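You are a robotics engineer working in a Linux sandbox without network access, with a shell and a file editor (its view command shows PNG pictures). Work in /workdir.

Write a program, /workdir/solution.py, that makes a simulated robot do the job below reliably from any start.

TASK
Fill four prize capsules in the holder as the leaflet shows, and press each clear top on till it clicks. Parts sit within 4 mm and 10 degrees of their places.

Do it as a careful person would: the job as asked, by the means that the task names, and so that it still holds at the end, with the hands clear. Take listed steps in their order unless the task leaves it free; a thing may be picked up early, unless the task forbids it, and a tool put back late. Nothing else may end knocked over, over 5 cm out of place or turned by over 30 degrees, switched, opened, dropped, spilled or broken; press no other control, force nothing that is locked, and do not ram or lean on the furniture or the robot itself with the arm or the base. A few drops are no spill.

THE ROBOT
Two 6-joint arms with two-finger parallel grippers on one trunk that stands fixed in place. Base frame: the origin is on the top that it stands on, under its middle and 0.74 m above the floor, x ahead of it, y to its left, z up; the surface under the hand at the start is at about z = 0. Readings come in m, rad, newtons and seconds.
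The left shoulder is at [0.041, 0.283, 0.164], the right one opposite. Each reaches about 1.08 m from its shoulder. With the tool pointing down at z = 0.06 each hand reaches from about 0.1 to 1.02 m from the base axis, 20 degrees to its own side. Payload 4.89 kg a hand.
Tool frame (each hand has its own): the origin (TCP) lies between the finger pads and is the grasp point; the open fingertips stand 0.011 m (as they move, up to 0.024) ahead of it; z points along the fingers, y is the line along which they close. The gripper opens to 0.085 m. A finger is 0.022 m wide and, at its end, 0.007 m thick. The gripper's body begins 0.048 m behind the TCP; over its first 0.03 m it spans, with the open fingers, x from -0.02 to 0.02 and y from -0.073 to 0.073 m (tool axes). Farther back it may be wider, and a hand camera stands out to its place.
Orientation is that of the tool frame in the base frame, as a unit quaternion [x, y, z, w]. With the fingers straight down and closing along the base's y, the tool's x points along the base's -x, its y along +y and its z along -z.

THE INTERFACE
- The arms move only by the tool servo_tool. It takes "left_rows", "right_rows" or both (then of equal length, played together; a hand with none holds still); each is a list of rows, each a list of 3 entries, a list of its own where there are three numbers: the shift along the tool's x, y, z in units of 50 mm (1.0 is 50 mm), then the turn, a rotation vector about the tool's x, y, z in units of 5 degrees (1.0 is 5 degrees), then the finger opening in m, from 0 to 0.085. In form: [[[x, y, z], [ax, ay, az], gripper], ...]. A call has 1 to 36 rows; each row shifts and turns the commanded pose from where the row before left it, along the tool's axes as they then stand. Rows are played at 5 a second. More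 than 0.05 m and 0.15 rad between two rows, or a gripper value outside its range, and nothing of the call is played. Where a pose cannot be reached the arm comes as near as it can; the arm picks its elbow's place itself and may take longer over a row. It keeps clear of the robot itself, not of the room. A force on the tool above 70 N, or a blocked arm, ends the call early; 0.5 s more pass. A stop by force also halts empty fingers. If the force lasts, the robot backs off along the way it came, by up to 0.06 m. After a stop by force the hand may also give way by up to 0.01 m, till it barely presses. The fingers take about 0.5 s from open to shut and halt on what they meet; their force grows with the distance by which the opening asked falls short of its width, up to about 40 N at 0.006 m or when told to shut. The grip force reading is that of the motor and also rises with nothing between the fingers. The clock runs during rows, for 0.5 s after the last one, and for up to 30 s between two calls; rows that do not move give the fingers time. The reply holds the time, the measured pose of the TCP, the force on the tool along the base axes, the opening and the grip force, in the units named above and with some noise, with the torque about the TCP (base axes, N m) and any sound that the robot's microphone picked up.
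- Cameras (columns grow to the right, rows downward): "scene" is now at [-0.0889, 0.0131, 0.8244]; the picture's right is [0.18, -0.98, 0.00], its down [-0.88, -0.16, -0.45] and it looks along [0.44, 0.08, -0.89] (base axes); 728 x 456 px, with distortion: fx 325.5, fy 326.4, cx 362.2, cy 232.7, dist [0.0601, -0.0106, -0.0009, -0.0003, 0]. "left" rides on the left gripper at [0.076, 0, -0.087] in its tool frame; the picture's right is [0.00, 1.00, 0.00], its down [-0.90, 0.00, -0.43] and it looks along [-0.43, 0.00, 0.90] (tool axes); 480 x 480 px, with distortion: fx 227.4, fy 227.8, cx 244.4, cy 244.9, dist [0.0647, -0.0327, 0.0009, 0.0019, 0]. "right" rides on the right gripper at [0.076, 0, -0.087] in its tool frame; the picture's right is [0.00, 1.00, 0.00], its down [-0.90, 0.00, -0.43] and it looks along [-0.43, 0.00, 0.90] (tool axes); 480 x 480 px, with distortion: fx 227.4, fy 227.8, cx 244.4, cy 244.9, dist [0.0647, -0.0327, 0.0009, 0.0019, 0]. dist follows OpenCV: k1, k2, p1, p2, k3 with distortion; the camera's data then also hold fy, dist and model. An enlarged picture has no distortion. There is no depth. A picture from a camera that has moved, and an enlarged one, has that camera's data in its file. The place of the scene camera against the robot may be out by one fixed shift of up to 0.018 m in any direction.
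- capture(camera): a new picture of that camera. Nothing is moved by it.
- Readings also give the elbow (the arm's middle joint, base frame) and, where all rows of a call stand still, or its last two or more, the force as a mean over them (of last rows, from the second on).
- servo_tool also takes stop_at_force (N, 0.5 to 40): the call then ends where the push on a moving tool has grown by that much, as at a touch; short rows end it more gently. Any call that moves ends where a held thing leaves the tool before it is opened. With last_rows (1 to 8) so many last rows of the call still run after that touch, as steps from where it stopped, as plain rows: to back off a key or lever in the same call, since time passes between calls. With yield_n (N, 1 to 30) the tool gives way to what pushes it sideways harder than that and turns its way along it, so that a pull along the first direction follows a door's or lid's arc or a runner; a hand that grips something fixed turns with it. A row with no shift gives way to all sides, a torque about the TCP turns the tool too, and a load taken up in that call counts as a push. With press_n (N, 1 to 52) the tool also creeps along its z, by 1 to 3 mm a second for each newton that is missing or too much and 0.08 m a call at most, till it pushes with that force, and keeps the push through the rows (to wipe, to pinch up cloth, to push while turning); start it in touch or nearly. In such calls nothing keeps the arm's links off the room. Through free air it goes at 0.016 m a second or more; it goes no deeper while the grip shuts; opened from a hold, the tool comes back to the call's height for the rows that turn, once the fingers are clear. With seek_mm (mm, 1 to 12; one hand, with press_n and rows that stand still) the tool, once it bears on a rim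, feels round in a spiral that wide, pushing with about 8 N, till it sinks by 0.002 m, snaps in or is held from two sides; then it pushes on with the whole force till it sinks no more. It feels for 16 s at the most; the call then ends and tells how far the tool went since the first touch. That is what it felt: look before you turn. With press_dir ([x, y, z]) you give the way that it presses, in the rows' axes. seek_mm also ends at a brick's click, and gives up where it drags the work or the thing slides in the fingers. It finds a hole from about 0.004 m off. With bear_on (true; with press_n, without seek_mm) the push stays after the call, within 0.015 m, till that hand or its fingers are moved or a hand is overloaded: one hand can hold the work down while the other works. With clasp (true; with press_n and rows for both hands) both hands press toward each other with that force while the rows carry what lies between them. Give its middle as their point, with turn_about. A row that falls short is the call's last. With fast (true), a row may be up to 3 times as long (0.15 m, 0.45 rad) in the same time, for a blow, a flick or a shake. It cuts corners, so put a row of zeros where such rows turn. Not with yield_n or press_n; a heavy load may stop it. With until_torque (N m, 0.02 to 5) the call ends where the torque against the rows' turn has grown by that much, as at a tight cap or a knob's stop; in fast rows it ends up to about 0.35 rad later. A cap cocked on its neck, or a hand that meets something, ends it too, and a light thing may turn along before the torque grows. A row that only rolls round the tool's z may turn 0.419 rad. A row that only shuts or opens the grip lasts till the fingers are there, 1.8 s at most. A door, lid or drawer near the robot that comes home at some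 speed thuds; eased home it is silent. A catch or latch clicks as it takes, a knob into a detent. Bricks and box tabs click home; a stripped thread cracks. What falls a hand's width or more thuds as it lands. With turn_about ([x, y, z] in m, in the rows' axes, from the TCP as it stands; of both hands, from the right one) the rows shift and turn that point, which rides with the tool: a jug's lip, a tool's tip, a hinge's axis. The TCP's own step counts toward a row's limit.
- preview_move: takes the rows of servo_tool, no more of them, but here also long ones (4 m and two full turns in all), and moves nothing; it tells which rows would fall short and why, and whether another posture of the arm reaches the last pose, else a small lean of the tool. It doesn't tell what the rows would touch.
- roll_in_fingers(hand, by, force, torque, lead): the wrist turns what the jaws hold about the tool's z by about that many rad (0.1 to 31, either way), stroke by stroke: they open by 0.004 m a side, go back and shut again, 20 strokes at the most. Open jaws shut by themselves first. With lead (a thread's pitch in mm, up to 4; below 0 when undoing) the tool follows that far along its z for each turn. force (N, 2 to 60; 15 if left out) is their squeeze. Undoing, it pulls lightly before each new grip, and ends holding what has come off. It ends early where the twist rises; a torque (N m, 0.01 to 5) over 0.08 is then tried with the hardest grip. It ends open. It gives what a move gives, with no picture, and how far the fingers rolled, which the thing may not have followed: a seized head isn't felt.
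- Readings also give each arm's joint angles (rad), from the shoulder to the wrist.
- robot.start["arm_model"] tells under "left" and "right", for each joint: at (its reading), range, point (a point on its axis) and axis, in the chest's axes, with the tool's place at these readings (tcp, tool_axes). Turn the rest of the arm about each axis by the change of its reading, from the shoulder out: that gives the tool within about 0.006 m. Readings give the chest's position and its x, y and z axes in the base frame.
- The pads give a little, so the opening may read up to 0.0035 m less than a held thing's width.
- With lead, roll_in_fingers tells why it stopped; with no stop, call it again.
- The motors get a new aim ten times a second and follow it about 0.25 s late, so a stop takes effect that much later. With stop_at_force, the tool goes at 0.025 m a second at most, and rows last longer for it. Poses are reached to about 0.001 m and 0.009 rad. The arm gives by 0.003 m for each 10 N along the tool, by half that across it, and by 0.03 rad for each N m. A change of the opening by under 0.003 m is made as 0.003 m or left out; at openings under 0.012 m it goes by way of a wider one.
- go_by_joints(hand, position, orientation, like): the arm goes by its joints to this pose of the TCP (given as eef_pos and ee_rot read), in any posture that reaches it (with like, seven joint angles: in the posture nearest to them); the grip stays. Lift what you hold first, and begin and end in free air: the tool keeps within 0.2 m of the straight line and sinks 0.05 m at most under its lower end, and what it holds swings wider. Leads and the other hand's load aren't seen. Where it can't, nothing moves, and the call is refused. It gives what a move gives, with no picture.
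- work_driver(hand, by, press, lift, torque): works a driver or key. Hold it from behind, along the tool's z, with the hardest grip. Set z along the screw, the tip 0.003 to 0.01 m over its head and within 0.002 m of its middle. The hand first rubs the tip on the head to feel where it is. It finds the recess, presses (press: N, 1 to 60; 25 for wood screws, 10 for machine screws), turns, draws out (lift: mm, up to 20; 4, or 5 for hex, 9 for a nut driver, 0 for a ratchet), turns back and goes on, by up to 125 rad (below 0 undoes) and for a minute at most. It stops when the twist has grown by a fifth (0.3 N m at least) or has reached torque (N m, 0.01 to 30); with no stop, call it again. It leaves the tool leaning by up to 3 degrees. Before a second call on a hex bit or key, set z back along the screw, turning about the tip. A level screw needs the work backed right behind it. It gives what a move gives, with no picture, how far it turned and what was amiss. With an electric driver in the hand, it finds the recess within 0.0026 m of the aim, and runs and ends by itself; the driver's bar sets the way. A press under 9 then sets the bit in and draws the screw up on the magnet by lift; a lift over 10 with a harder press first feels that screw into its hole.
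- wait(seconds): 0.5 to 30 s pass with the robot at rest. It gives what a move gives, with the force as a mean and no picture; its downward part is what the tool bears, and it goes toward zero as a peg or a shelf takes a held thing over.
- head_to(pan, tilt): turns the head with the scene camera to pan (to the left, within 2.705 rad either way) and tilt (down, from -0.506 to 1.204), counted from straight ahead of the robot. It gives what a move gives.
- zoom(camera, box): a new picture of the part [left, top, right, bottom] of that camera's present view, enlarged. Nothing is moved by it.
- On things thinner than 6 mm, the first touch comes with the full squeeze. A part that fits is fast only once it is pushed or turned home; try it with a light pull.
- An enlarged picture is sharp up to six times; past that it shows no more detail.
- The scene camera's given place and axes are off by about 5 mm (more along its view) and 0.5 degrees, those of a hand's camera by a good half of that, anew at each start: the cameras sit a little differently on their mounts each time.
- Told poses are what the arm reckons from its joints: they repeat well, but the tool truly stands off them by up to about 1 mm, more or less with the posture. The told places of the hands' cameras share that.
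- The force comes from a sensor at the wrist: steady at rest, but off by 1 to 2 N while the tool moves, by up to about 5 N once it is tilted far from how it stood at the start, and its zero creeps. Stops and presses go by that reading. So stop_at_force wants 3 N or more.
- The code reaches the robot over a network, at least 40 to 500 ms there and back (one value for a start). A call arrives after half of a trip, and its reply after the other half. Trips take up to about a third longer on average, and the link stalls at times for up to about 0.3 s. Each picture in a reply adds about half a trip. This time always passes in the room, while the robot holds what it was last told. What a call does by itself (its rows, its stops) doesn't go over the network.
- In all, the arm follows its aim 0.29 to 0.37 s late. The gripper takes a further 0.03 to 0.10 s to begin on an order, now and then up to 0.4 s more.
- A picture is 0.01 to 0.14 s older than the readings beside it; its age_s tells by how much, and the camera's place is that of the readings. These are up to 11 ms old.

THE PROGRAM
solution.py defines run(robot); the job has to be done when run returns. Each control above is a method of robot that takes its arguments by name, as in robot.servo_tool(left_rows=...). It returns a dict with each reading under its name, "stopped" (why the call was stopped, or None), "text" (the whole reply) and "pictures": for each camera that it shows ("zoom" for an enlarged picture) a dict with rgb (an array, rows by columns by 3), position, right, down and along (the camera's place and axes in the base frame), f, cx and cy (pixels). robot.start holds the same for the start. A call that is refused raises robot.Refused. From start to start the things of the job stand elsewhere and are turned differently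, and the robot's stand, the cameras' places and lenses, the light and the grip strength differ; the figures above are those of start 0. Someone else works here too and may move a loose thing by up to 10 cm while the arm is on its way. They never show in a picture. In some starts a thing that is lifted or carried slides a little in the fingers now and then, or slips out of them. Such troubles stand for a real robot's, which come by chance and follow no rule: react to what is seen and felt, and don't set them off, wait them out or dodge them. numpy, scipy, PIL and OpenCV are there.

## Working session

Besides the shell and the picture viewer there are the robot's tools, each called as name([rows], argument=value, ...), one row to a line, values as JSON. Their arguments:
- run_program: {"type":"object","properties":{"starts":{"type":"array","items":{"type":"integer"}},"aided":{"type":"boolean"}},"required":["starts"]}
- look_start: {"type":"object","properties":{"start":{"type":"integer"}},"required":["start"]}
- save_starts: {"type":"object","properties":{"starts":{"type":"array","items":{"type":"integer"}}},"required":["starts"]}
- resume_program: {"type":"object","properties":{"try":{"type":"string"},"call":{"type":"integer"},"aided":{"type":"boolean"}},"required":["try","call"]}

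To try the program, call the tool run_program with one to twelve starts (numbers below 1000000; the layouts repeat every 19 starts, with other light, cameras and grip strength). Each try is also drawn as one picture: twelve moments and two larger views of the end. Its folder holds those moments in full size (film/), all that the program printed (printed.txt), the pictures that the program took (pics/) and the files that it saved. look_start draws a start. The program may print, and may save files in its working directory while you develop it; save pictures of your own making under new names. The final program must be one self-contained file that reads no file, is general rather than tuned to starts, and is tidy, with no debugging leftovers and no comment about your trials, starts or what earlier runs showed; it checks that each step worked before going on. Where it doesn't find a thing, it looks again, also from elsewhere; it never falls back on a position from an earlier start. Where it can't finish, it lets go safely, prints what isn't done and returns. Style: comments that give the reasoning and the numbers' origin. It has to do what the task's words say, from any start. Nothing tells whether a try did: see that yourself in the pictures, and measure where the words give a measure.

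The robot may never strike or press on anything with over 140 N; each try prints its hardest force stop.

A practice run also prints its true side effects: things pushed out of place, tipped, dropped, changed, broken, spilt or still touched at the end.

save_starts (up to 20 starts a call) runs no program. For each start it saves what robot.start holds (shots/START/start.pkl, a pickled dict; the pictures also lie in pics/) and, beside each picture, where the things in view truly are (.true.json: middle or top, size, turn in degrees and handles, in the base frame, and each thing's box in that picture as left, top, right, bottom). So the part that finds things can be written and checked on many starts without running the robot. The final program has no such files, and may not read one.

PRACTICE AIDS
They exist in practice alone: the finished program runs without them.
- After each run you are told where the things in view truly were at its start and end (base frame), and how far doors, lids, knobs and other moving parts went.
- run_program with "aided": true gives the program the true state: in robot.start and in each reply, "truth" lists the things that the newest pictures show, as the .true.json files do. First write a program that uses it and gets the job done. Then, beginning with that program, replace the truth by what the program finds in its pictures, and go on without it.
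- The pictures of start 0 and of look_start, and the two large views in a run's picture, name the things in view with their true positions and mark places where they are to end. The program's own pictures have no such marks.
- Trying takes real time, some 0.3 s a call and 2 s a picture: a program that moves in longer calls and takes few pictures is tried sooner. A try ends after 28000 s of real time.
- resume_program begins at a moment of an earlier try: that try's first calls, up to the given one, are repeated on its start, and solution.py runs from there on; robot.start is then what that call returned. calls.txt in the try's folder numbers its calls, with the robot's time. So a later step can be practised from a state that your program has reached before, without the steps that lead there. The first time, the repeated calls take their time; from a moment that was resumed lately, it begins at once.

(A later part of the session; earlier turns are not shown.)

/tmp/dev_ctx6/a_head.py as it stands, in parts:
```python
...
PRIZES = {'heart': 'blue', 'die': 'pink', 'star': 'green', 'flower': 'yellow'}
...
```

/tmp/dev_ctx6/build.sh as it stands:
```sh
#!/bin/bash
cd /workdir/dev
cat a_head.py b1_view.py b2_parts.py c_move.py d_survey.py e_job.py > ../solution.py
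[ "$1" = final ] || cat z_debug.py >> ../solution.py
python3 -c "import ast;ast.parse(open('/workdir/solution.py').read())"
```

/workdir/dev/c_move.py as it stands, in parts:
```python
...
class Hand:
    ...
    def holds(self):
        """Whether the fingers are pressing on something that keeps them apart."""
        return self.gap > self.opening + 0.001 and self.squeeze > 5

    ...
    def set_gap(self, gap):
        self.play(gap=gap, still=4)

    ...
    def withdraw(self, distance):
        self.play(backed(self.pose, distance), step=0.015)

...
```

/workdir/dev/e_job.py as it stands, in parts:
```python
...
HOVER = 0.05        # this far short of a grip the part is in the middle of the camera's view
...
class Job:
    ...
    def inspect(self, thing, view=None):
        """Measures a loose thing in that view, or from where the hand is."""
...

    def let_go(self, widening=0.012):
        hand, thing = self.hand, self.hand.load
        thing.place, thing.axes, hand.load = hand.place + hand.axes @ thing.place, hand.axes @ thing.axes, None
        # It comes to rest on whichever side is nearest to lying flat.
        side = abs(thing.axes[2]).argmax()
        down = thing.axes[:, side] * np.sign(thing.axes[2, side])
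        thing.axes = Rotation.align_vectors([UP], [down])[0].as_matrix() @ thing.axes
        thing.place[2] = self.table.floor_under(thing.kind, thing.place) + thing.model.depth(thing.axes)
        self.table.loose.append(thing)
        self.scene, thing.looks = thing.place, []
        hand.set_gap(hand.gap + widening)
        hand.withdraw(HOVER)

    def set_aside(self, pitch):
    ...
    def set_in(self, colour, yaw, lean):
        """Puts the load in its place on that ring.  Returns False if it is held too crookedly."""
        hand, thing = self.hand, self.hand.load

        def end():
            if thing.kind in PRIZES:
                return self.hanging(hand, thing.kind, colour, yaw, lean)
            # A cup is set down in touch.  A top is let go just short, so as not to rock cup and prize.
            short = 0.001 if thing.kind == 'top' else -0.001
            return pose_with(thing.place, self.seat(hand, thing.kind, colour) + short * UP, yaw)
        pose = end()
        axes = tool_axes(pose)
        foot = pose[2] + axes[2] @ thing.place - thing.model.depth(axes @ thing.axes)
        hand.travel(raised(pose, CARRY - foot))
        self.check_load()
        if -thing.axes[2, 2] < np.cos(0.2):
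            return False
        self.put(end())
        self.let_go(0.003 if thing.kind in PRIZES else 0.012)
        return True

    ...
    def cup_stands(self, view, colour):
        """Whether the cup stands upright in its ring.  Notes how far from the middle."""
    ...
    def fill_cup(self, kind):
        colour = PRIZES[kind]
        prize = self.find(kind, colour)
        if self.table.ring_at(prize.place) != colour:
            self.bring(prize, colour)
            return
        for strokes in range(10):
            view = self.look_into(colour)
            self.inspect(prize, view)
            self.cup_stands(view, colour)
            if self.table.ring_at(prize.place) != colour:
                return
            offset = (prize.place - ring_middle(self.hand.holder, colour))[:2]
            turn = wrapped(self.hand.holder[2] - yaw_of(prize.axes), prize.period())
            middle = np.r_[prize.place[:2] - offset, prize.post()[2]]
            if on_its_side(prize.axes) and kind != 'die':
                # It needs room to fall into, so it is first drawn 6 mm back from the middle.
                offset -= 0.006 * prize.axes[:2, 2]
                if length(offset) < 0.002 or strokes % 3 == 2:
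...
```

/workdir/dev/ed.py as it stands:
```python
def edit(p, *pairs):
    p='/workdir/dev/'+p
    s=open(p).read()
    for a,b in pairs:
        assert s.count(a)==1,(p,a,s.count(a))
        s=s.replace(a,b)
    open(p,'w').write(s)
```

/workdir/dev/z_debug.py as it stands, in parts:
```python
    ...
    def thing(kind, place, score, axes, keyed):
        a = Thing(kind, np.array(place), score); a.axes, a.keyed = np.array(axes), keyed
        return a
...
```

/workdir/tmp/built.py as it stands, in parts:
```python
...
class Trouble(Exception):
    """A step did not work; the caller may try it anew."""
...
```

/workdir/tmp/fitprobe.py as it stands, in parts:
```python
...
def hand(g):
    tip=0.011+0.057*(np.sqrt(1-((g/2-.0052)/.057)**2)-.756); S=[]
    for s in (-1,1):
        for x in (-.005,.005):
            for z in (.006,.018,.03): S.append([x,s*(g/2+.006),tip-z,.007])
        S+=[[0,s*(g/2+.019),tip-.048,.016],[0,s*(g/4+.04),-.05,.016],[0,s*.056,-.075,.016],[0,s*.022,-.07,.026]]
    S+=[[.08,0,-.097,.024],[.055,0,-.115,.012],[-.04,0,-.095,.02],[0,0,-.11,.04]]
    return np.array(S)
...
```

```bash
cd /workdir/dev; cat > /tmp/e1.py <<'EOF'
from ed import edit
edit('e_job.py',
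("    def let_go(self, widening=0.012):","    def let_go(self, in_cup=False):"),
("""        hand.set_gap(hand.gap + widening)
        hand.withdraw(HOVER)
""","""        held = hand.gap
        if in_cup:
            # Opened by 2.5 mm the fingers would jam in the lip and lift the cup, so they narrow again to leave.
            hand.set_gap(held + 0.0015)
            hand.set_gap(held - 0.002)
        if not in_cup or hand.holds():
            hand.set_gap(held + (0.002 if in_cup else 0.012))
        hand.withdraw(HOVER)
"""),
("self.let_go(0.003 if thing.kind in PRIZES else 0.012)","self.let_go(thing.kind in PRIZES)"),
("""            self.inspect(prize, view)
            self.cup_stands(view, colour)
""","""            if not self.cup_stands(view, colour):
                self.table.loose.remove(prize)
                del self.table.placed[colour, colour], self.table.built[colour]
                raise Trouble(f'the {colour} cup has left its ring')
            self.inspect(prize, view)
"""))
EOF
PYTHONPATH=. python3 /tmp/e1.py; ./build.sh; cat b2_parts.py
```

```text
# ------------------------------------------------------------------ the parts
# A part's frame lies in its middle, z up.  In its place a prize's x is that of the holder:
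# the heart's cleft, the looped point of star and flower and a three of the die face that way.

Sight = collections.namedtuple('Sight', 'place axes quality')


def slab(outline):
    """A prize as four layers of its outline: 15 mm thick, with bevelled faces."""
    return np.array([scale * outline + height * UP for scale, height in
                     ((0.87, -0.0075), (1.0, -0.0055), (1.0, 0.0055), (0.87, 0.0075))])


def five_fold(*corners):
    """An outline from the corners (degrees, radius) of one of its five points."""
    return np.array([radius * heading(np.radians(72 * k + angle)) for k in range(5) for angle, radius in corners])


def heart_outline():
    """The usual heart curve, 23 mm wide."""
    t = np.arange(24) * np.pi / 12
    ahead = 13 * np.cos(t) - 5 * np.cos(2 * t) - 2 * np.cos(3 * t) - np.cos(4 * t) + 2.5
    return 0.00073 * np.column_stack([ahead, 16 * np.sin(t) ** 3, 0 * t])


def die_pips():
    """Each pip as (normal of its face, outline): five on top, twos and threes round about."""
    pips = [((0, 0, 1), (a, b, 0)) for a, b in ((0, 0), (1, 1), (1, -1), (-1, 1), (-1, -1))]
    pips += [((s, 0, 0), (0, -a, a)) for s in (1, -1) for a in (-1, 0, 1)]
    pips += [((0, s, 0), (a, 0, a)) for s in (1, -1) for a in (-1, 1)]
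    circle = 0.0011 * heading(np.arange(8) * np.pi / 4)
    return [(np.array(normal), 0.009 * np.array(normal) + 0.0045 * np.array(spot)
             + np.roll(circle, np.flatnonzero(normal)[0] + 1, axis=1)) for normal, spot in pips]


def on_edge(outline):
    """The ways in which a slab can stand on the long sides of its outline's hull."""
    hull = outline[cv2.convexHull(outline[:, :2].astype(np.float32), returnPoints=False)[:, 0]]
    sides = np.roll(hull, -1, axis=0) - hull
    longest = sides[np.argsort(-length(sides))[:3]]
    return [np.array([side / length(side), -UP, np.cross(UP, side / length(side))]) for side in longest]


class Model:
    """A kind of part.

    It looks alike after a turn by period, can lie tumbled in those ways, and has that width
    between the fingers at the height of its waist.  Round parts have outlines to fit edges to.
    """

    def __init__(self, points, period, tumbled, width, waist, outlines=()):
        self.points, self.period, self.tumbled = points, period, tumbled
        self.width, self.waist, self.outlines = width, waist, outlines
        self.radius = length(points[..., :2]).max()

    def depth(self, axes):
        """How far it reaches below its middle when turned so."""
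        return -(self.points @ axes[2]).min()


def build_models():
    over = np.diag([1.0, -1.0, -1.0])
    bowl = turned_body((0.014, 0), (0.0195, 0.005), (0.0235, 0.011), (CUP_RADIUS, 0.016),
                       (CUP_RADIUS, 0.02), (0.021, CUP_HEIGHT)) - CUP_HEIGHT / 2 * UP
    lip = turned_body((LIP_INSIDE, CUP_HEIGHT / 2))
    dome = turned_body((TOP_RADIUS, 0), *[(TOP_RADIUS * np.cos(a), 0.007 + 0.02 * np.sin(a))
                                          for a in np.linspace(0, np.pi / 2, 14)]) - TOP_HEIGHT / 2 * UP
    cube = 0.009 * np.array(list(itertools.product((-1, 1), repeat=3)))
    models = dict.fromkeys(RINGS, Model(bowl, 0, [over], 2 * CUP_RADIUS, 0.006, (bowl, lip)))
    models['top'] = Model(dome, 0, [over], 2 * TOP_RADIUS, -0.0095, (dome,))
    models['die'] = Model(cube, np.pi / 2, [turn for turn in Rotation.create_group('O').as_matrix()
                                            if turn[2, 2] < 0.5], 0.018, 0.0)
    models['heart'] = Model(slab(heart_outline()), 2 * np.pi, on_edge(heart_outline()), 0.021, 0.0)
    for name, outline in (('star', five_fold((0, 0.012), (36, 0.0057))),
                          ('flower', five_fold((-12.5, 0.0102), (0, 0.0115), (12.5, 0.0102), (36, 0.0067)))):
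        models[name] = Model(slab(outline), 2 * np.pi / 5, on_edge(outline)[:1], 0.021, 0.0)
    return models


MODELS, PIPS = build_models(), die_pips()


def on_its_side(axes):
    return abs(axes[2, 2]) < 0.5


def yaw_of(axes):
    """The direction of a part's x, or of its z if it lies on its side."""
    x, y, _ = axes[:, 2 if on_its_side(axes) else 0]
    return np.arctan2(y, x)


def tint(image, first, second):
    return np.log((image[..., first] + 0.03) / (image[..., second] + 0.03))


def evidence(image, kind, scale):
    """From 0 to 1: how much each pixel speaks for that kind of part; scale is pixels to the metre."""
    if kind == 'top':
        # The table seen through a top is about 2.5 % richer in green against red.
        # It fills under a third of the picture, so the middle of the rest is the table's own tint.
        soft = blurred(image, max(1.0, 0.0004 * scale))
        green, grey = tint(soft, 1, 0), ramp(saturation(soft), 0.16, 0.1) * ramp(soft.mean(2), 0.1, 0.2)
        return grey * ramp(green - np.percentile(green[grey >= grey.mean()], 40), 0.003, 0.022)
    if kind == 'die':
        # Pips are far darker than the white within 2 mm, whichever way one goes; shadows are not.
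        light, reach = image.min(2), int(0.002 * scale)
        offsets = np.stack(np.mgrid[-reach:reach + 1, -reach:reach + 1], -1)
        lines = [((abs(offsets @ way) < 0.7) & (length(offsets) <= reach)).astype(np.uint8) for way in WAYS[:30:3]]
        white = np.min([cv2.morphologyEx(light, cv2.MORPH_CLOSE, line) for line in lines], 0)
        return ramp(light / (white + 0.01), 0.75, 0.45) * ramp(white, 0.06, 0.12)
    return likeness(image, kind)


def painted(view, kind, place, axes, shrink, walls):
    """How surely the part (of the die: its pips) would show in each pixel of the shrunk picture.

    That is 1 for what faces up, and the value of walls for the rest.
    """
    mask = np.zeros([int(side * shrink) for side in view.rgb.shape[:2]], np.float32)

    def corners(points):
        return (((view.pixels(place + points @ axes.T) + 0.5) * shrink - 0.5) * 16).round().astype(np.int32)
    if kind == 'die':
        toward = (view.place - place) @ axes
        for normal, outline in PIPS:
            if normal @ toward > 0.009 + 0.12 * length(toward):
                cv2.fillPoly(mask, [corners(outline)], 1.0 if normal @ axes[2] > 0.6 else walls, shift=4)
    elif kind in PRIZES:
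        layers = MODELS[kind].points
        following = np.roll(layers, -1, axis=1)
        facets = np.stack([layers[:-1], following[:-1], following[1:], layers[1:]], 2).reshape(-1, 4, 3)
        normals = np.cross(facets[:, 2] - facets[:, 0], facets[:, 3] - facets[:, 1])
        rises = np.r_[-axes[2, 2], axes[2, 2], normals @ axes[2] / length(normals)]
        polygons = [*corners(layers[[0, -1]]), *corners(facets)]
        for index in np.argsort(rises):
            cv2.fillPoly(mask, [polygons[index]], np.interp(rises[index], (0.3, 0.8), (walls, 1.0)), shift=4)
    else:
        cv2.fillConvexPoly(mask, cv2.convexHull(corners(MODELS[kind].points[::3])), 1.0, shift=4)
    return mask


class Matcher:
    """Lays a part's silhouette over the evidence for it in an enlargement.

    Evidence within the silhouette votes for a pose, and evidence that is lacking there against it.
    In or over a cup a prize's walls take on the cup's colour, so their lack counts for little.
    """

    SHRINK = 0.5

    def __init__(self, view, kind, near, by_cup):
        self.view, self.kind, self.near, self.walls = view, kind, near, 0.15 if by_cup else 1.0
        self.image = cv2.resize(view.image(), None, fx=self.SHRINK, fy=self.SHRINK, interpolation=cv2.INTER_AREA)
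        self.scale = view.scale(near) * self.SHRINK
        self.shown = evidence(self.image, kind, self.scale).astype(np.float32)

    def disc(self, radius):
        return cv2.getStructuringElement(cv2.MORPH_ELLIPSE, (2 * int(radius * self.scale) + 1,) * 2)

    def grain(self):
        """The direction of the streaks and creases on a prize.  If it stands on edge, they run from face to face."""
        within = cv2.erode(cv2.dilate(self.shown, self.disc(0.002)), self.disc(0.0035))
        down, right = np.gradient(blurred(np.sqrt(self.image.mean(2)), 1.5))
        angle = np.angle(-(within * (right + 1j * down) ** 2).sum()) / 2
        way = self.view.on_level(self.view.pixels(self.near) + heading(angle)[:2], self.near[2]) - self.near
        return np.arctan2(way[1], way[0])

    def mask(self, place, axes):
        return painted(self.view, self.kind, place, axes, self.SHRINK, self.walls)

    def votes(self, place, axes):
        mask = self.mask(place, axes)
        return float(((mask + (mask > 0)) * self.shown).sum() - mask.sum())

    def rated(self, place, axes):
        """A sight whose quality is the overlap over the union, within 4 mm of the silhouette."""
        mask = self.mask(place, axes)
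        around = cv2.dilate(mask, self.disc(0.007 if self.kind == 'die' else 0.004)) > 0
        union = self.shown[around].sum() + (mask * (1 - self.shown)).sum()
        return Sight(place, axes, self.shown[mask > 0].sum() / (union + 1))

    def slid(self, axes, floor):
        """The best place on that floor for the part turned so, as (votes, place, axes)."""
        place = np.r_[self.near[:2], floor + MODELS[self.kind].depth(axes)]
        mask = self.mask(place, axes)
        left, top, width, height = cv2.boundingRect((mask > 0).astype(np.uint8))
        if not width:
            return -np.inf, place, axes
        mask = mask[top:top + height, left:left + width]
        _, votes, _, corner = cv2.minMaxLoc(cv2.matchTemplate(self.shown, mask + (mask > 0), cv2.TM_CCORR))
        pixel = self.view.pixels(place) + (np.array(corner) - [left, top]) / self.SHRINK
        return votes - mask.sum(), self.view.on_level(pixel, place[2]), axes

    def refined(self, place, axes, shifts, spins, doubt=0.0):
        """Betters the pose along those shifts and turns, as (votes, place, axes).

        Each of them must win that many votes to be made in full.
        """
        def moved(steps):
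            return (place + steps[:len(shifts)] @ shifts,
                    cv2.Rodrigues(steps[len(shifts):] @ spins)[0] @ axes)
        count = len(shifts) + len(spins)
        best = minimize(lambda steps: doubt * abs(steps).sum() - self.votes(*moved(steps)), np.zeros(count),
                        method='Nelder-Mead', options=dict(
                            initial_simplex=np.vstack([np.zeros(count), np.eye(count)]) - 0.25,
                            xatol=0.05, fatol=2.0, maxfev=60 * count))
        return (-best.fun, *moved(best.x))

    def lying(self, rests, floor):
        """The best pose on that floor among those ways of lying, at any yaw."""
        found = []
        for rest in rests:
            edgewise = self.kind != 'die' and on_its_side(rest)
            yaws = np.arange(0, 2 * np.pi if edgewise else MODELS[self.kind].period + 1e-6, 0.13)
            if edgewise and self.walls < 1:     # without its walls, the silhouette is nearly square
                yaws = self.grain() - yaw_of(rest) + np.array([0, np.pi])
            found.append(max((self.slid(about_z(yaw) @ rest, floor) for yaw in yaws), key=lambda entry: entry[0]))
        found.sort(key=lambda entry: -entry[0])
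        found = [self.refined(place, axes, 0.001 * np.eye(3)[:2], 0.08 * UP[None]) for _, place, axes in found[:4]]
        return self.rated(*max(found, key=lambda entry: entry[0])[1:])


def fit_round(view, kind, place, axes, shifts, spins):
    """Betters a cup's or top's pose by its edges; shifts and spins say how far it may be off."""
    def moved(values):
        return place + values[:len(shifts)] @ shifts, cv2.Rodrigues(values[len(shifts):] @ spins)[0] @ axes

    def project(values, points):
        new_place, new_axes = moved(values)
        return view.pixels(new_place + points @ new_axes.T)
    image = np.sqrt(blurred(view.image(), 1.2))     # the root evens out light and shade
    # A top's very edge shines, so the light drops just outside.  A cup is dark inside its lip.
    edges = [(image.mean(2), -1)] if kind == 'top' else [(image, 0), (image.mean(2), 1)]
    outlines = [(*edge, points, project) for edge, points in zip(edges, MODELS[kind].outlines)]
    count = len(shifts) + len(spins)
    # A wide search can catch at the wrong one of several rims, and a narrow one can miss them all.
    values, share = max((fit_outlines(outlines, np.zeros(count), np.ones(count), (60, 30, 15, 8, 4, 3)[first:])
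                         for first in (3, 1, 0)), key=lambda fit: fit[1])
    return Sight(*moved(values), share)


def loop_side(view, kind, sight):
    """The turn from the sight's x to the point that bears the gold loop, or None if it is hidden."""
    image = view.image()
    hue = cv2.cvtColor(image, cv2.COLOR_RGB2HSV)[..., 0]
    gold = (ramp(hue, 34, 39) * ramp(hue, 80, 70) * ramp(saturation(image), 0.15, 0.3)).astype(np.float32)
    turns = np.arange(5) * 2 * np.pi / 5
    # The loop stands out by about 1.4 mm at half height.
    spots = np.array(list(itertools.product(MODELS[kind].radius + np.array([0.0003, 0.0007, 0.0011]),
                                            (-0.0005, 0, 0.0005), (-0.002, 0, 0.002))))
    points = np.array([sight.place + spots @ (sight.axes @ about_z(turn)).T for turn in turns])
    seen = sampled(gold, view.pixels(points)).mean(1)
    return turns[seen.argmax()] if seen.max() > 0.08 + 2 * np.sort(seen)[-2] else None


def eye_side_up(view, sight):
    """The flower's sight, turned over if need be so that its one white middle is on the z side."""
    toward = np.sign((view.place - sight.place) @ sight.axes[:, 2])
    points = sight.place + turned_body((0.0015, 0.008 * toward)) @ sight.axes.T
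    white = np.median(saturation(sampled(view.image(), view.pixels(points)[None]))) < 0.3
    return sight if white == (toward > 0) else sight._replace(axes=sight.axes * [1, -1, -1])


def veiled(view, cup):
    """Whether a top lies on the cup at that place: its sheen greys the deep colour inside the lip."""
    points = cup + turned_body((0.016, CUP_HEIGHT / 2), (0.018, CUP_HEIGHT / 2))
    return np.median(saturation(sampled(view.image(), view.pixels(points)[None]))) < 0.5


def measure(view, kind, near, floor, looks=None):
    """The pose of a part that lies on that floor somewhere in an enlargement.

    It is guessed both upright and tumbled; looks collects these guesses from view to view.
    """
    matcher, model = Matcher(view, kind, near, floor > PLATE_TOP), MODELS[kind]
    upright = matcher.lying([about_z(k * np.pi / 2) for k in range(4 if kind == 'die' else 1)], floor)
    sights = [upright, matcher.lying(model.tumbled, floor)]
    doubts = [0.0, 0.03]        # parts mostly lie upright, so a tumbled pose has to fit clearly better
    if kind not in PRIZES:
        fits = [fit_round(view, kind, sight.place, sight.axes, 0.003 * np.eye(3)[:2], NONE) for sight in sights]
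        # An empty ring fills two thirds of its cup's silhouette; the power keeps it from passing for the cup.
        power = 3 if kind in RINGS else 1
        sights = [fit._replace(quality=(fit.quality + sight.quality ** power) / 2) for fit, sight in zip(fits, sights)]
        if looks is not None:
            # A bowl and a dome look much alike, but the wrong guess lies elsewhere from each side.
            looks.append([sight.place for sight in sights])
            doubts += 0.4 * ramp(length(np.array(looks) - looks[-1]).max(0), 0.002, 0.008)
    sight = sights[int(sights[1].quality - doubts[1] > sights[0].quality - doubts[0])]
    return eye_side_up(view, sight) if kind == 'flower' else sight


def measure_held(view, kind, place, axes, tool):
    """The pose of a held part that was expected there.  The pads let it slide and swing between them."""
    slides = tool.T[[0, 2]]
    if kind in PRIZES:
        matcher = Matcher(view, kind, place, True)
        fit = matcher.refined(place, axes, 0.002 * tool.T, 0.12 * tool.T[1:], 0.04 * matcher.mask(place, axes).sum())
        return matcher.rated(*fit[1:])
    return fit_round(view, kind, place, axes, np.vstack([0.003 * slides, 0.001 * tool.T[1]]),
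                     0.1 * tool.T[1:2])
```

run_program(starts=[100,102,103,104,105,106,107,108,109,110], aided=true)

```text
start 100: the program ran to its end; ended at 781 s after 486 calls; force stops 0; side effects: none; picture: runs/048_start100/film.png
truly, at the start (base frame, m): capsule cup middle [0.221, 0.322, 0.014], turned 162.0 degrees; dice prize middle [0.316, 0.298, 0.009], turned 26.0 degrees; capsule cup middle [0.116, 0.025, 0.014], turned 158.0 degrees; heart prize middle [0.417, -0.049, 0.008], turned 54.0 degrees; capsule cup middle [0.434, 0.183, 0.014], turned 110.0 degrees; flower prize middle [0.319, 0.208, 0.008], turned 0.0 degrees; capsule cup middle [0.105, 0.185, 0.014], turned -38.0 degrees; star prize middle [0.347, -0.044, 0.008], turned 86.0 degrees; capsule top middle [0.246, -0.281, 0.014], turned 178.0 degrees; capsule top middle [0.252, 0.192, 0.014], turned -105.0 degrees; capsule top middle [0.462, -0.25, 0.014], turned -139.0 degrees; leaflet middle [0.584, 0.05, 0.133], turned -90.0 degrees; twine reel middle [0.62, 0.53, 0.03], turned 180.0 degrees; twine reel middle [0.61, 0.64, 0.03], turned -140.0 degrees; twine reel middle [0.62, -0.43, 0.03], turned -100.0 degrees; case cover middle [0.392, 0.738, 0.058], turned -90.0 degrees
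truly, at the end (base frame, m): capsule cup middle [0.248, 0.092, 0.022], turned 153.0 degrees; capsule cup middle [0.248, 0.008, 0.022], turned 158.0 degrees; heart prize middle [0.248, 0.008, 0.02], turned -91.0 degrees; capsule cup middle [0.332, 0.092, 0.022], turned 110.0 degrees; flower prize middle [0.332, 0.092, 0.02], turned -90.0 degrees; capsule cup middle [0.332, 0.008, 0.022], turned -37.0 degrees; capsule top middle [0.332, 0.008, 0.044], turned 21.0 degrees; capsule top middle [0.248, 0.092, 0.044], turned 178.0 degrees; capsule top middle [0.332, 0.092, 0.044], turned -105.0 degrees; capsule top middle [0.248, 0.008, 0.044], turned -139.0 degrees; case cover middle [0.392, 0.738, 0.058], turned -90.0 degrees; drip board middle [0.251, 0.76, 0.003], turned -90.0 degrees; twine reel middle [0.61, 0.64, 0.03], turned -140.0 degrees; twine reel middle [0.62, 0.53, 0.03], turned 180.0 degrees

start 102: the program ran to its end; ended at 843 s after 500 calls; force stops 0; side effects: none; picture: runs/048_start102/film.png
truly, at the start (base frame, m): capsule cup middle [0.378, 0.124, 0.014], turned 148.0 degrees; dice prize middle [0.159, 0.094, 0.009], turned 150.0 degrees; capsule cup middle [0.218, 0.058, 0.014], turned 102.0 degrees; heart prize middle [0.42, -0.243, 0.008], turned -51.0 degrees; capsule cup middle [0.163, -0.203, 0.014], turned 6.0 degrees; flower prize middle [0.198, -0.026, 0.008], turned 19.0 degrees; capsule cup middle [0.256, 0.276, 0.014], turned -87.0 degrees; star prize middle [0.192, -0.413, 0.008], turned 72.0 degrees; capsule top middle [0.294, -0.287, 0.014], turned 80.0 degrees; capsule top middle [0.189, -0.291, 0.014], turned 175.0 degrees; capsule top middle [0.422, -0.004, 0.014], turned -148.0 degrees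; capsule top middle [0.275, -0.422, 0.014], turned -141.0 degrees; leaflet middle [0.586, -0.156, 0.133], turned -91.0 degrees; twine reel middle [0.62, 0.38, 0.03], turned 180.0 degrees; twine reel middle [0.61, 0.49, 0.03], turned -140.0 degrees; twine reel middle [0.62, -0.58, 0.03], turned -100.0 degrees
truly, at the end (base frame, m): capsule cup middle [0.249, -0.057, 0.022], turned 148.0 degrees; dice prize middle [0.247, -0.058, 0.021], turned -90.0 degrees; capsule cup middle [0.248, -0.142, 0.022], turned 103.0 degrees; heart prize middle [0.248, -0.141, 0.02], turned -92.0 degrees; capsule cup middle [0.332, -0.058, 0.022], turned 6.0 degrees; flower prize middle [0.334, -0.058, 0.02], turned -91.0 degrees; capsule cup middle [0.332, -0.142, 0.022], turned -81.0 degrees; star prize middle [0.334, -0.142, 0.02], turned -90.0 degrees; capsule top middle [0.332, -0.142, 0.044], turned 80.0 degrees; capsule top middle [0.249, -0.057, 0.044], turned -165.0 degrees; capsule top middle [0.332, -0.058, 0.044], turned -148.0 degrees; capsule top middle [0.248, -0.142, 0.044], turned -92.0 degrees; case cover middle [0.392, 0.588, 0.058], turned -90.0 degrees; drip board middle [0.251, 0.61, 0.003], turned -90.0 degrees; taper case middle [0.257, 0.85, 0.007], turned -90.0 degrees; twine reel middle [0.62, -0.58, 0.03], turned -100.0 degrees

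start 103: the program ran to its end; ended at 2941 s after 1968 calls; force stops 0; side effects: none; picture: runs/048_start103/film.png
truly, at the start (base frame, m): capsule cup middle [0.343, 0.021, 0.014], turned 48.0 degrees; dice prize middle [0.179, 0.119, 0.009], turned 175.0 degrees; capsule cup middle [0.258, 0.314, 0.014], turned -37.0 degrees; heart prize middle [0.362, -0.253, 0.008], turned 47.0 degrees; capsule cup middle [0.351, 0.114, 0.014], turned -2.0 degrees; flower prize middle [0.382, 0.223, 0.008], turned 168.0 degrees; capsule cup middle [0.269, 0.126, 0.014], turned -161.0 degrees; star prize middle [0.356, -0.146, 0.008], turned 65.0 degrees; capsule top middle [0.096, -0.003, 0.014], turned 41.0 degrees; capsule top middle [0.185, -0.408, 0.014], turned -1.0 degrees; capsule top middle [0.329, -0.403, 0.014], turned 121.0 degrees; capsule top middle [0.075, -0.177, 0.014], turned 85.0 degrees; leaflet middle [0.512, -0.094, 0.133], turned -90.0 degrees; twine reel middle [0.57, -0.53, 0.03], turned -100.0 degrees
truly, at the end (base frame, m): capsule cup middle [0.198, -0.008, 0.022], turned 48.0 degrees; dice prize middle [0.198, -0.005, 0.021], turned -83.0 degrees; capsule cup middle [0.198, -0.092, 0.022], turned -68.0 degrees; heart prize middle [0.198, -0.092, 0.02], turned -88.0 degrees; capsule cup middle [0.282, -0.008, 0.022], turned -36.0 degrees; flower prize middle [0.283, -0.007, 0.02], turned -88.0 degrees; capsule cup middle [0.282, -0.092, 0.022], turned -162.0 degrees; star prize middle [0.283, -0.091, 0.02], turned -88.0 degrees; capsule top middle [0.282, -0.008, 0.044], turned 41.0 degrees; capsule top middle [0.185, -0.408, 0.014], turned -1.0 degrees; capsule top middle [0.198, -0.008, 0.044], turned 118.0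 degrees; capsule top middle [0.282, -0.092, 0.044], turned 84.0 degrees; case cover middle [0.342, 0.638, 0.058], turned -90.0 degrees; twine reel middle [0.57, -0.53, 0.03], turned -100.0 degrees; taper insert middle [0.325, 0.9, 0.008], turned -90.0 degrees

start 104: the program ran to its end; ended at 2815 s after 1993 calls; force stops 0; side effects: none; picture: runs/048_start104/film.png
truly, at the start (base frame, m): capsule cup middle [0.096, 0.054, 0.014], turned -147.0 degrees; dice prize middle [0.371, -0.236, 0.009], turned -158.0 degrees; capsule cup middle [0.228, -0.158, 0.014], turned -80.0 degrees; heart prize middle [0.132, -0.108, 0.008], turned -31.0 degrees; capsule cup middle [0.31, -0.165, 0.014], turned -88.0 degrees; flower prize middle [0.39, -0.124, 0.008], turned 153.0 degrees; capsule cup middle [0.272, 0.338, 0.014], turned 42.0 degrees; star prize middle [0.159, 0.08, 0.008], turned -174.0 degrees; capsule top middle [0.172, -0.351, 0.014], turned -137.0 degrees; capsule top middle [0.29, -0.342, 0.014], turned -176.0 degrees; capsule top middle [0.368, -0.321, 0.014], turned -161.0 degrees; capsule top middle [0.081, -0.21, 0.014], turned -9.0 degrees; leaflet middle [0.534, -0.021, 0.133], turned -90.0 degrees; twine reel middle [0.57, 0.43, 0.03], turned 180.0 degrees; twine reel middle [0.57, -0.53, 0.03], turned -100.0 degrees
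truly, at the end (base frame, m): capsule cup middle [0.198, -0.009, 0.022], turned -148.0 degrees; dice prize middle [0.198, -0.009, 0.021], turned -90.0 degrees; capsule cup middle [0.198, -0.092, 0.022], turned -80.0 degrees; heart prize middle [0.198, -0.092, 0.02], turned -89.0 degrees; capsule cup middle [0.282, -0.008, 0.022], turned -89.0 degrees; flower prize middle [0.284, -0.006, 0.02], turned -90.0 degrees; capsule cup middle [0.283, -0.093, 0.022], turned 31.0 degrees; star prize middle [0.283, -0.091, 0.02], turned -90.0 degrees; capsule top middle [0.172, -0.351, 0.014], turned -137.0 degrees; capsule top middle [0.198, -0.009, 0.044], turned 174.0 degrees; capsule top middle [0.283, -0.093, 0.044], turned -161.0 degrees; capsule top middle [0.282, -0.008, 0.044], turned -10.0 degrees; case cover middle [0.342, 0.638, 0.058], turned -90.0 degrees; twine reel middle [0.56, 0.54, 0.03], turned -140.0 degrees; twine reel middle [0.57, -0.53, 0.03], turned -100.0 degrees; taper insert middle [0.325, 0.9, 0.008], turned -90.0 degrees

start 105: the program ran to its end; ended at 830 s after 430 calls; force stops 0; side effects: none; picture: runs/048_start105/film.png
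truly, at the start (base frame, m): capsule cup middle [0.196, 0.06, 0.014], turned 178.0 degrees; dice prize middle [0.184, 0.187, 0.009], turned 4.0 degrees; capsule cup middle [0.394, -0.153, 0.014], turned 163.0 degrees; heart prize middle [0.318, -0.26, 0.008], turned 104.0 degrees; capsule cup middle [0.292, 0.243, 0.014], turned -7.0 degrees; flower prize middle [0.087, 0.213, 0.008], turned -26.0 degrees; capsule cup middle [0.322, 0.136, 0.014], turned -41.0 degrees; star prize middle [0.261, -0.272, 0.008], turned 31.0 degrees; capsule top middle [0.132, -0.146, 0.014], turned -171.0 degrees; capsule top middle [0.296, -0.408, 0.014], turned 158.0 degrees; capsule top middle [0.414, -0.022, 0.014], turned -69.0 degrees; capsule top middle [0.463, -0.345, 0.014], turned 80.0 degrees; leaflet middle [0.584, -0.074, 0.133], turned -88.0 degrees; twine reel middle [0.62, -0.53, 0.03], turned -100.0 degrees; twine reel middle [0.62, 0.43, 0.03], turned -180.0 degrees
truly, at the end (base frame, m): capsule cup middle [0.249, -0.008, 0.022], turned 177.0 degrees; dice prize middle [0.248, -0.009, 0.021], turned -90.0 degrees; capsule cup middle [0.248, -0.092, 0.022], turned 163.0 degrees; heart prize middle [0.247, -0.091, 0.02], turned -88.0 degrees; capsule cup middle [0.332, -0.008, 0.022], turned -9.0 degrees; flower prize middle [0.334, -0.007, 0.02], turned -91.0 degrees; capsule cup middle [0.332, -0.092, 0.022], turned -41.0 degrees; star prize middle [0.333, -0.092, 0.02], turned -89.0 degrees; capsule top middle [0.332, -0.092, 0.044], turned -169.0 degrees; capsule top middle [0.248, -0.092, 0.044], turned 157.0 degrees; capsule top middle [0.332, -0.008, 0.044], turned -70.0 degrees; capsule top middle [0.249, -0.008, 0.044], turned 129.0 degrees; case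 cover middle [0.392, 0.638, 0.058], turned -90.0 degrees; twine reel middle [0.61, 0.54, 0.03], turned -140.0 degrees; taper case middle [0.257, 0.9, 0.007], turned -90.0 degrees; twine reel middle [0.62, -0.53, 0.03], turned -100.0 degrees

start 106: the program ran to its end; ended at 688 s after 444 calls; force stops 0; side effects: none; picture: runs/048_start106/film.png
truly, at the start (base frame, m): capsule cup middle [0.307, 0.253, 0.014], turned -103.0 degrees; dice prize middle [0.423, 0.107, 0.009], turned -139.0 degrees; capsule cup middle [0.213, 0.374, 0.014], turned -99.0 degrees; heart prize middle [0.43, 0.0, 0.008], turned -42.0 degrees; capsule cup middle [0.413, 0.388, 0.014], turned 30.0 degrees; flower prize middle [0.406, 0.258, 0.008], turned 28.0 degrees; capsule cup middle [0.398, 0.167, 0.014], turned 2.0 degrees; capsule top middle [0.344, -0.178, 0.014], turned -138.0 degrees; capsule top middle [0.507, -0.101, 0.014], turned 80.0 degrees; capsule top middle [0.086, 0.078, 0.014], turned -80.0 degrees; capsule top middle [0.281, -0.058, 0.014], turned 84.0 degrees; twine reel middle [0.62, 0.58, 0.03], turned 180.0 degrees; leaflet middle [0.577, 0.189, 0.133], turned -92.0 degrees; twine reel middle [0.61, 0.69, 0.03], turned -140.0 degrees; twine reel middle [0.62, -0.38, 0.03], turned -100.0 degrees; case cover middle [0.392, 0.788, 0.058], turned -90.0 degrees
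truly, at the end (base frame, m): capsule cup middle [0.248, 0.142, 0.022], turned -102.0 degrees; dice prize middle [0.249, 0.142, 0.021], turned -89.0 degrees; capsule cup middle [0.249, 0.059, 0.022], turned -150.0 degrees; heart prize middle [0.248, 0.057, 0.02], turned -91.0 degrees; flower prize middle [0.334, 0.141, 0.02], turned -91.0 degrees; capsule cup middle [0.332, 0.059, 0.022], turned 0.0 degrees; star prize middle [0.332, 0.059, 0.02], turned -91.0 degrees; capsule top middle [0.249, 0.059, 0.044], turned -142.0 degrees; capsule top middle [0.332, 0.059, 0.044], turned 91.0 degrees; capsule top middle [0.248, 0.142, 0.044], turned -81.0 degrees; capsule top middle [0.333, 0.142, 0.044], turned 84.0 degrees; case cover middle [0.392, 0.788, 0.058], turned -90.0 degrees; drip board middle [0.251, 0.81, 0.003], turned -90.0 degrees; large flower middle [0.19, -0.89, 0.018], turned -39.0 degrees; twine reel middle [0.62, 0.58, 0.03], turned 180.0 degrees; large flower middle [0.11, -0.85, 0.018], turned -90.0 degrees

start 107: the program ran to its end; ended at 777 s after 433 calls; force stops 0; side effects: none; picture: runs/048_start107/film.png
truly, at the start (base frame, m): capsule cup middle [0.116, 0.097, 0.014], turned -71.0 degrees; dice prize middle [0.387, 0.122, 0.009], turned 38.0 degrees; capsule cup middle [0.176, 0.007, 0.014], turned -52.0 degrees; heart prize middle [0.081, -0.213, 0.008], turned 100.0 degrees; capsule cup middle [0.282, 0.228, 0.014], turned 51.0 degrees; flower prize middle [0.308, 0.399, 0.008], turned -68.0 degrees; capsule cup middle [0.4, 0.038, 0.014], turned 5.0 degrees; star prize middle [0.123, -0.118, 0.008], turned 72.0 degrees; capsule top middle [0.348, -0.159, 0.014], turned 128.0 degrees; capsule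 top middle [0.367, -0.383, 0.014], turned -94.0 degrees; capsule top middle [0.234, 0.128, 0.014], turned -53.0 degrees; capsule top middle [0.349, -0.268, 0.014], turned -35.0 degrees; leaflet middle [0.586, -0.012, 0.133], turned -89.0 degrees; twine reel middle [0.62, -0.48, 0.03], turned -100.0 degrees
truly, at the end (base frame, m): capsule cup middle [0.248, 0.042, 0.022], turned -71.0 degrees; dice prize middle [0.247, 0.043, 0.021], turned -90.0 degrees; capsule cup middle [0.248, -0.042, 0.022], turned -52.0 degrees; heart prize middle [0.248, -0.041, 0.02], turned -89.0 degrees; capsule cup middle [0.332, 0.042, 0.022], turned 51.0 degrees; flower prize middle [0.335, 0.041, 0.02], turned -89.0 degrees; capsule cup middle [0.332, -0.042, 0.022], turned -5.0 degrees; star prize middle [0.334, -0.041, 0.02], turned -90.0 degrees; capsule top middle [0.332, -0.042, 0.044], turned 128.0 degrees; capsule top middle [0.248, -0.042, 0.044], turned -94.0 degrees; capsule top middle [0.332, 0.042, 0.044], turned -53.0 degrees; capsule top middle [0.248, 0.042, 0.044], turned -35.0 degrees; case cover middle [0.392, 0.688, 0.058], turned -90.0 degrees; drip board middle [0.251, 0.71, 0.003], turned -90.0 degrees; twine reel middle [0.61, 0.59, 0.03], turned -140.0 degrees

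start 108: the program ran to its end; ended at 907 s after 451 calls; force stops 0; side effects: none; picture: runs/048_start108/film.png
truly, at the start (base frame, m): capsule cup middle [0.422, 0.245, 0.014], turned 154.0 degrees; dice prize middle [0.348, 0.39, 0.009], turned 9.0 degrees; capsule cup middle [0.218, 0.439, 0.014], turned 86.0 degrees; heart prize middle [0.463, -0.206, 0.008], turned 16.0 degrees; capsule cup middle [0.418, 0.14, 0.014], turned -82.0 degrees; flower prize middle [0.44, 0.44, 0.008], turned -9.0 degrees; star prize middle [0.178, 0.179, 0.008], turned -74.0 degrees; capsule top middle [0.144, -0.071, 0.014], turned -132.0 degrees; capsule top middle [0.218, -0.229, 0.014], turned 60.0 degrees; capsule top middle [0.405, -0.021, 0.014], turned 8.0 degrees; capsule top middle [0.113, 0.064, 0.014], turned -81.0 degrees; leaflet middle [0.583, 0.094, 0.133], turned -90.0 degrees; twine reel middle [0.62, -0.38, 0.03], turned -100.0 degrees; twine reel middle [0.62, 0.58, 0.03], turned -180.0 degrees
truly, at the end (base frame, m): capsule cup middle [0.248, 0.142, 0.022], turned 154.0 degrees; dice prize middle [0.248, 0.142, 0.021], turned -90.0 degrees; capsule cup middle [0.249, 0.058, 0.022], turned 26.0 degrees; heart prize middle [0.248, 0.058, 0.02], turned -88.0 degrees; capsule cup middle [0.332, 0.142, 0.022], turned -82.0 degrees; flower prize middle [0.333, 0.142, 0.02], turned -90.0 degrees; capsule cup middle [0.332, 0.058, 0.022], turned 84.0 degrees; star prize middle [0.332, 0.058, 0.02], turned -89.0 degrees; capsule top middle [0.248, 0.142, 0.044], turned -132.0 degrees; capsule top middle [0.249, 0.058, 0.044], turned 90.0 degrees; capsule top middle [0.332, 0.142, 0.044], turned 8.0 degrees; capsule top middle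 [0.332, 0.058, 0.044], turned -80.0 degrees; case cover middle [0.392, 0.788, 0.058], turned -90.0 degrees; twine reel middle [0.62, 0.58, 0.03], turned -180.0 degrees; large flower middle [0.19, -0.89, 0.018], turned -39.0 degrees; twine reel middle [0.61, 0.69, 0.03], turned -140.0 degrees

start 109: the program ran to its end; ended at 708 s after 466 calls; force stops 0; side effects: none; picture: runs/048_start109/film.png
truly, at the start (base frame, m): capsule cup middle [0.228, -0.165, 0.014], turned 164.0 degrees; dice prize middle [0.288, 0.309, 0.009], turned 101.0 degrees; heart prize middle [0.408, 0.002, 0.008], turned 173.0 degrees; capsule cup middle [0.403, 0.166, 0.014], turned -75.0 degrees; flower prize middle [0.234, 0.163, 0.008], turned -167.0 degrees; capsule cup middle [0.466, 0.287, 0.014], turned -47.0 degrees; star prize middle [0.149, -0.328, 0.008], turned -92.0 degrees; capsule top middle [0.135, -0.054, 0.014], turned -34.0 degrees; capsule top middle [0.377, -0.111, 0.014], turned 145.0 degrees; capsule top middle [0.341, -0.232, 0.014], turned 22.0 degrees; capsule top middle [0.43, -0.35, 0.014], turned 122.0 degrees; leaflet middle [0.591, -0.002, 0.133], turned -90.0 degrees; twine reel middle [0.62, 0.48, 0.03], turned 180.0 degrees; twine reel middle [0.61, 0.59, 0.03], turned -140.0 degrees; twine reel middle [0.62, -0.48, 0.03], turned -100.0 degrees
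truly, at the end (base frame, m): capsule cup middle [0.248, 0.042, 0.022], turned 166.0 degrees; dice prize middle [0.248, 0.042, 0.021], turned -89.0 degrees; capsule cup middle [0.248, -0.042, 0.022], turned -22.0 degrees; heart prize middle [0.246, -0.041, 0.02], turned -89.0 degrees; capsule cup middle [0.332, 0.042, 0.022], turned -75.0 degrees; flower prize middle [0.334, 0.042, 0.02], turned -90.0 degrees; capsule cup middle [0.332, -0.042, 0.022], turned -47.0 degrees; star prize middle [0.334, -0.041, 0.02], turned -90.0 degrees; capsule top middle [0.248, 0.042, 0.044], turned -63.0 degrees; capsule top middle [0.332, 0.042, 0.044], turned 145.0 degrees; capsule top middle [0.332, -0.042, 0.044], turned 12.0 degrees; capsule top middle [0.248, -0.042, 0.044], turned 142.0 degrees; case cover middle [0.392, 0.688, 0.058], turned -90.0 degrees; drip board middle [0.251, 0.71, 0.003], turned -90.0 degrees; twine reel middle [0.61, 0.59, 0.03], turned -140.0 degrees

start 110: the program ran to its end; ended at 701 s after 498 calls; force stops 0; side effects: none; picture: runs/048_start110/film.png
truly, at the start (base frame, m): capsule cup middle [0.278, 0.195, 0.014], turned 25.0 degrees; dice prize middle [0.409, -0.025, 0.009], turned -41.0 degrees; capsule cup middle [0.052, 0.1, 0.014], turned 180.0 degrees; heart prize middle [0.253, -0.393, 0.008], turned 87.0 degrees; capsule cup middle [0.371, 0.269, 0.014], turned 40.0 degrees; flower prize middle [0.279, 0.048, 0.008], turned -152.0 degrees; capsule cup middle [0.1, 0.254, 0.014], turned -147.0 degrees; star prize middle [0.426, -0.374, 0.008], turned 69.0 degrees; capsule top middle [0.173, -0.2, 0.014], turned -152.0 degrees; capsule top middle [0.123, -0.112, 0.014], turned 106.0 degrees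; capsule top middle [0.289, -0.295, 0.014], turned -127.0 degrees; capsule top middle [0.368, -0.134, 0.014], turned 14.0 degrees; leaflet middle [0.534, -0.05, 0.133], turned -90.0 degrees; twine reel middle [0.57, 0.43, 0.03], turned 180.0 degrees; twine reel middle [0.57, -0.53, 0.03], turned -100.0 degrees; twine reel middle [0.56, 0.54, 0.03], turned -140.0 degrees
truly, at the end (base frame, m): capsule cup middle [0.198, -0.008, 0.022], turned 55.0 degrees; dice prize middle [0.199, -0.007, 0.021], turned -90.0 degrees; capsule cup middle [0.198, -0.092, 0.022], turned 150.0 degrees; heart prize middle [0.198, -0.091, 0.02], turned -91.0 degrees; capsule cup middle [0.282, -0.008, 0.022], turned 39.0 degrees; flower prize middle [0.283, -0.008, 0.02], turned -91.0 degrees; capsule cup middle [0.282, -0.092, 0.022], turned -147.0 degrees; star prize middle [0.283, -0.093, 0.02], turned -89.0 degrees; capsule top middle [0.198, -0.008, 0.044], turned -162.0 degrees; capsule top middle [0.282, -0.092, 0.044], turned 106.0 degrees; capsule top middle [0.198, -0.092, 0.044], turned -127.0 degrees; capsule top middle [0.282, -0.008, 0.044], turned 34.0 degrees; case cover middle [0.342, 0.638, 0.058], turned -90.0 degrees; twine reel middle [0.56, 0.54, 0.03], turned -140.0 degrees; twine reel middle [0.57, -0.53, 0.03], turned -100.0 degrees; twine reel middle [0.57, 0.43, 0.03], turned 180.0 degrees
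```

```bash
cd /workdir; python3 tmp/s1.py 048 | awk '!s[substr($0,8)]++' | cut -c1-190
```

```text
== 048_start100 [485 781s] end h224 s0.8 q.80  2 | d268 s0.8 q.82  1 | s302 s0.8 q.91  1 | f342 s0.5 q.80  1
   0 [0 0s] VERDICT h 0.0 -1, pink:dice?, s 1.3 0, f 1.1 0
== 048_start102 [499 842s] end h213 s0.3 q.90  1 | d247 s0.7 q.87  1 | s299 s0.8 q.67  2 | f343 s0.4 q.70  1
   65 Trying again: the part slipped out of the fingers.
   93 Trying again: the yellow is not where it was seen.
   0 [0 0s] VERDICT h 1.0 -2, d 1.4 0, s 0.9 0, f 0.9 -1
== 048_start103 [1967 2940s] end h217 s0.6 q.92  2 | d262 s0.3 q.84  1 | s296 s1.2 q.85  0 | f323 s0.9 q.79  1
   434 Trying again: the right hand cannot look at [ 0.18 -0.41  0.01].
   546 Trying again: the top is not where it was seen.
   1015 Trying again: the right hand cannot look at [ 0.18 -0.41  0.01].
   1727 Trying again: the top is not where it was seen.
   1965 Stopped: 20 attempts have not got a top clicked on the blue cup.  Not done: a top clicked on the blue cup.
   0 [0 0s] VERDICT h 0.0 2, blue:top?, d 3.2 7, s 1.0 2, f 1.0 2
== 048_start104 [1992 2815s] end h213 s0.5 q.90  2 | d257 s0.6 q.91  1 | s325 s0.2 q.78  1 | f359 s0.5 q.73  1
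   141 Trying again: the pink is not where it was seen.
   278 Trying again: the part slipped out of the fingers.
   441 Trying again: the right hand cannot look at [ 0.17 -0.35  0.01].
   1042 Trying again: the right hand cannot look at [ 0.17 -0.35  0.01].
   0 [0 0s] VERDICT h 0.0 1, blue:top?, d 1.4 0, s 1.0 0, f 2.2 0
== 048_start105 [429 830s] end h162 s1.0 q.84  2 | d206 s0.4 q.87  1 | s243 s0.7 q.83  1 | f294 s0.5 q.67  1
   0 [0 0s] VERDICT h 1.4 2, d 1.4 0, s 0.1 1, f 1.3 -1
== 048_start106 [443 688s] end h180 s0.3 q.92  2 | d224 s0.6 q.86  1 | s271 s0.8 q.92  1 | f305 s0.5 q.71  1
   0 [0 0s] VERDICT h 1.0 -1, d 1.4 1, s 1.5 -1, f 1.3 -1, yellow:cup?
== 048_start107 [432 776s] end h174 s0.7 q.90  2 | d220 s0.2 q.86  1 | s272 s0.6 q.92  1 | f310 s0.5 q.79  1
   246 Trying again: the star slipped out of the fingers.
   0 [0 0s] VERDICT h 1.0 1, d 1.7 0, s 1.3 0, f 2.1 1
== 048_start108 [450 906s] end h191 s0.4 q.92  1 | d224 s1.0 q.89  2 | s268 s0.8 q.79  1 | f299 s0.6 q.73  2
   0 [0 0s] VERDICT h 0.0 2, d 1.0 0, s 1.1 1, f 0.1 0
== 048_start109 [465 708s] end h177 s0.7 q.82  1 | d211 s0.4 q.83  2 | s272 s0.3 q.90  1 | f307 s0.7 q.81  3
   0 [0 0s] VERDICT h 2.2 1, d 1.0 1, s 1.3 0, f 0.9 0
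== 048_start110 [497 701s] end h202 s0.9 q.86  2 | d246 s0.8 q.89  1 | s297 s0.4 q.87  1 | f334 s0.3 q.79  2
   152 Trying again: the pink slipped out of the fingers.
   0 [0 0s] VERDICT h 1.0 -1, d 1.7 0, s 1.0 1, f 0.1 -1
```

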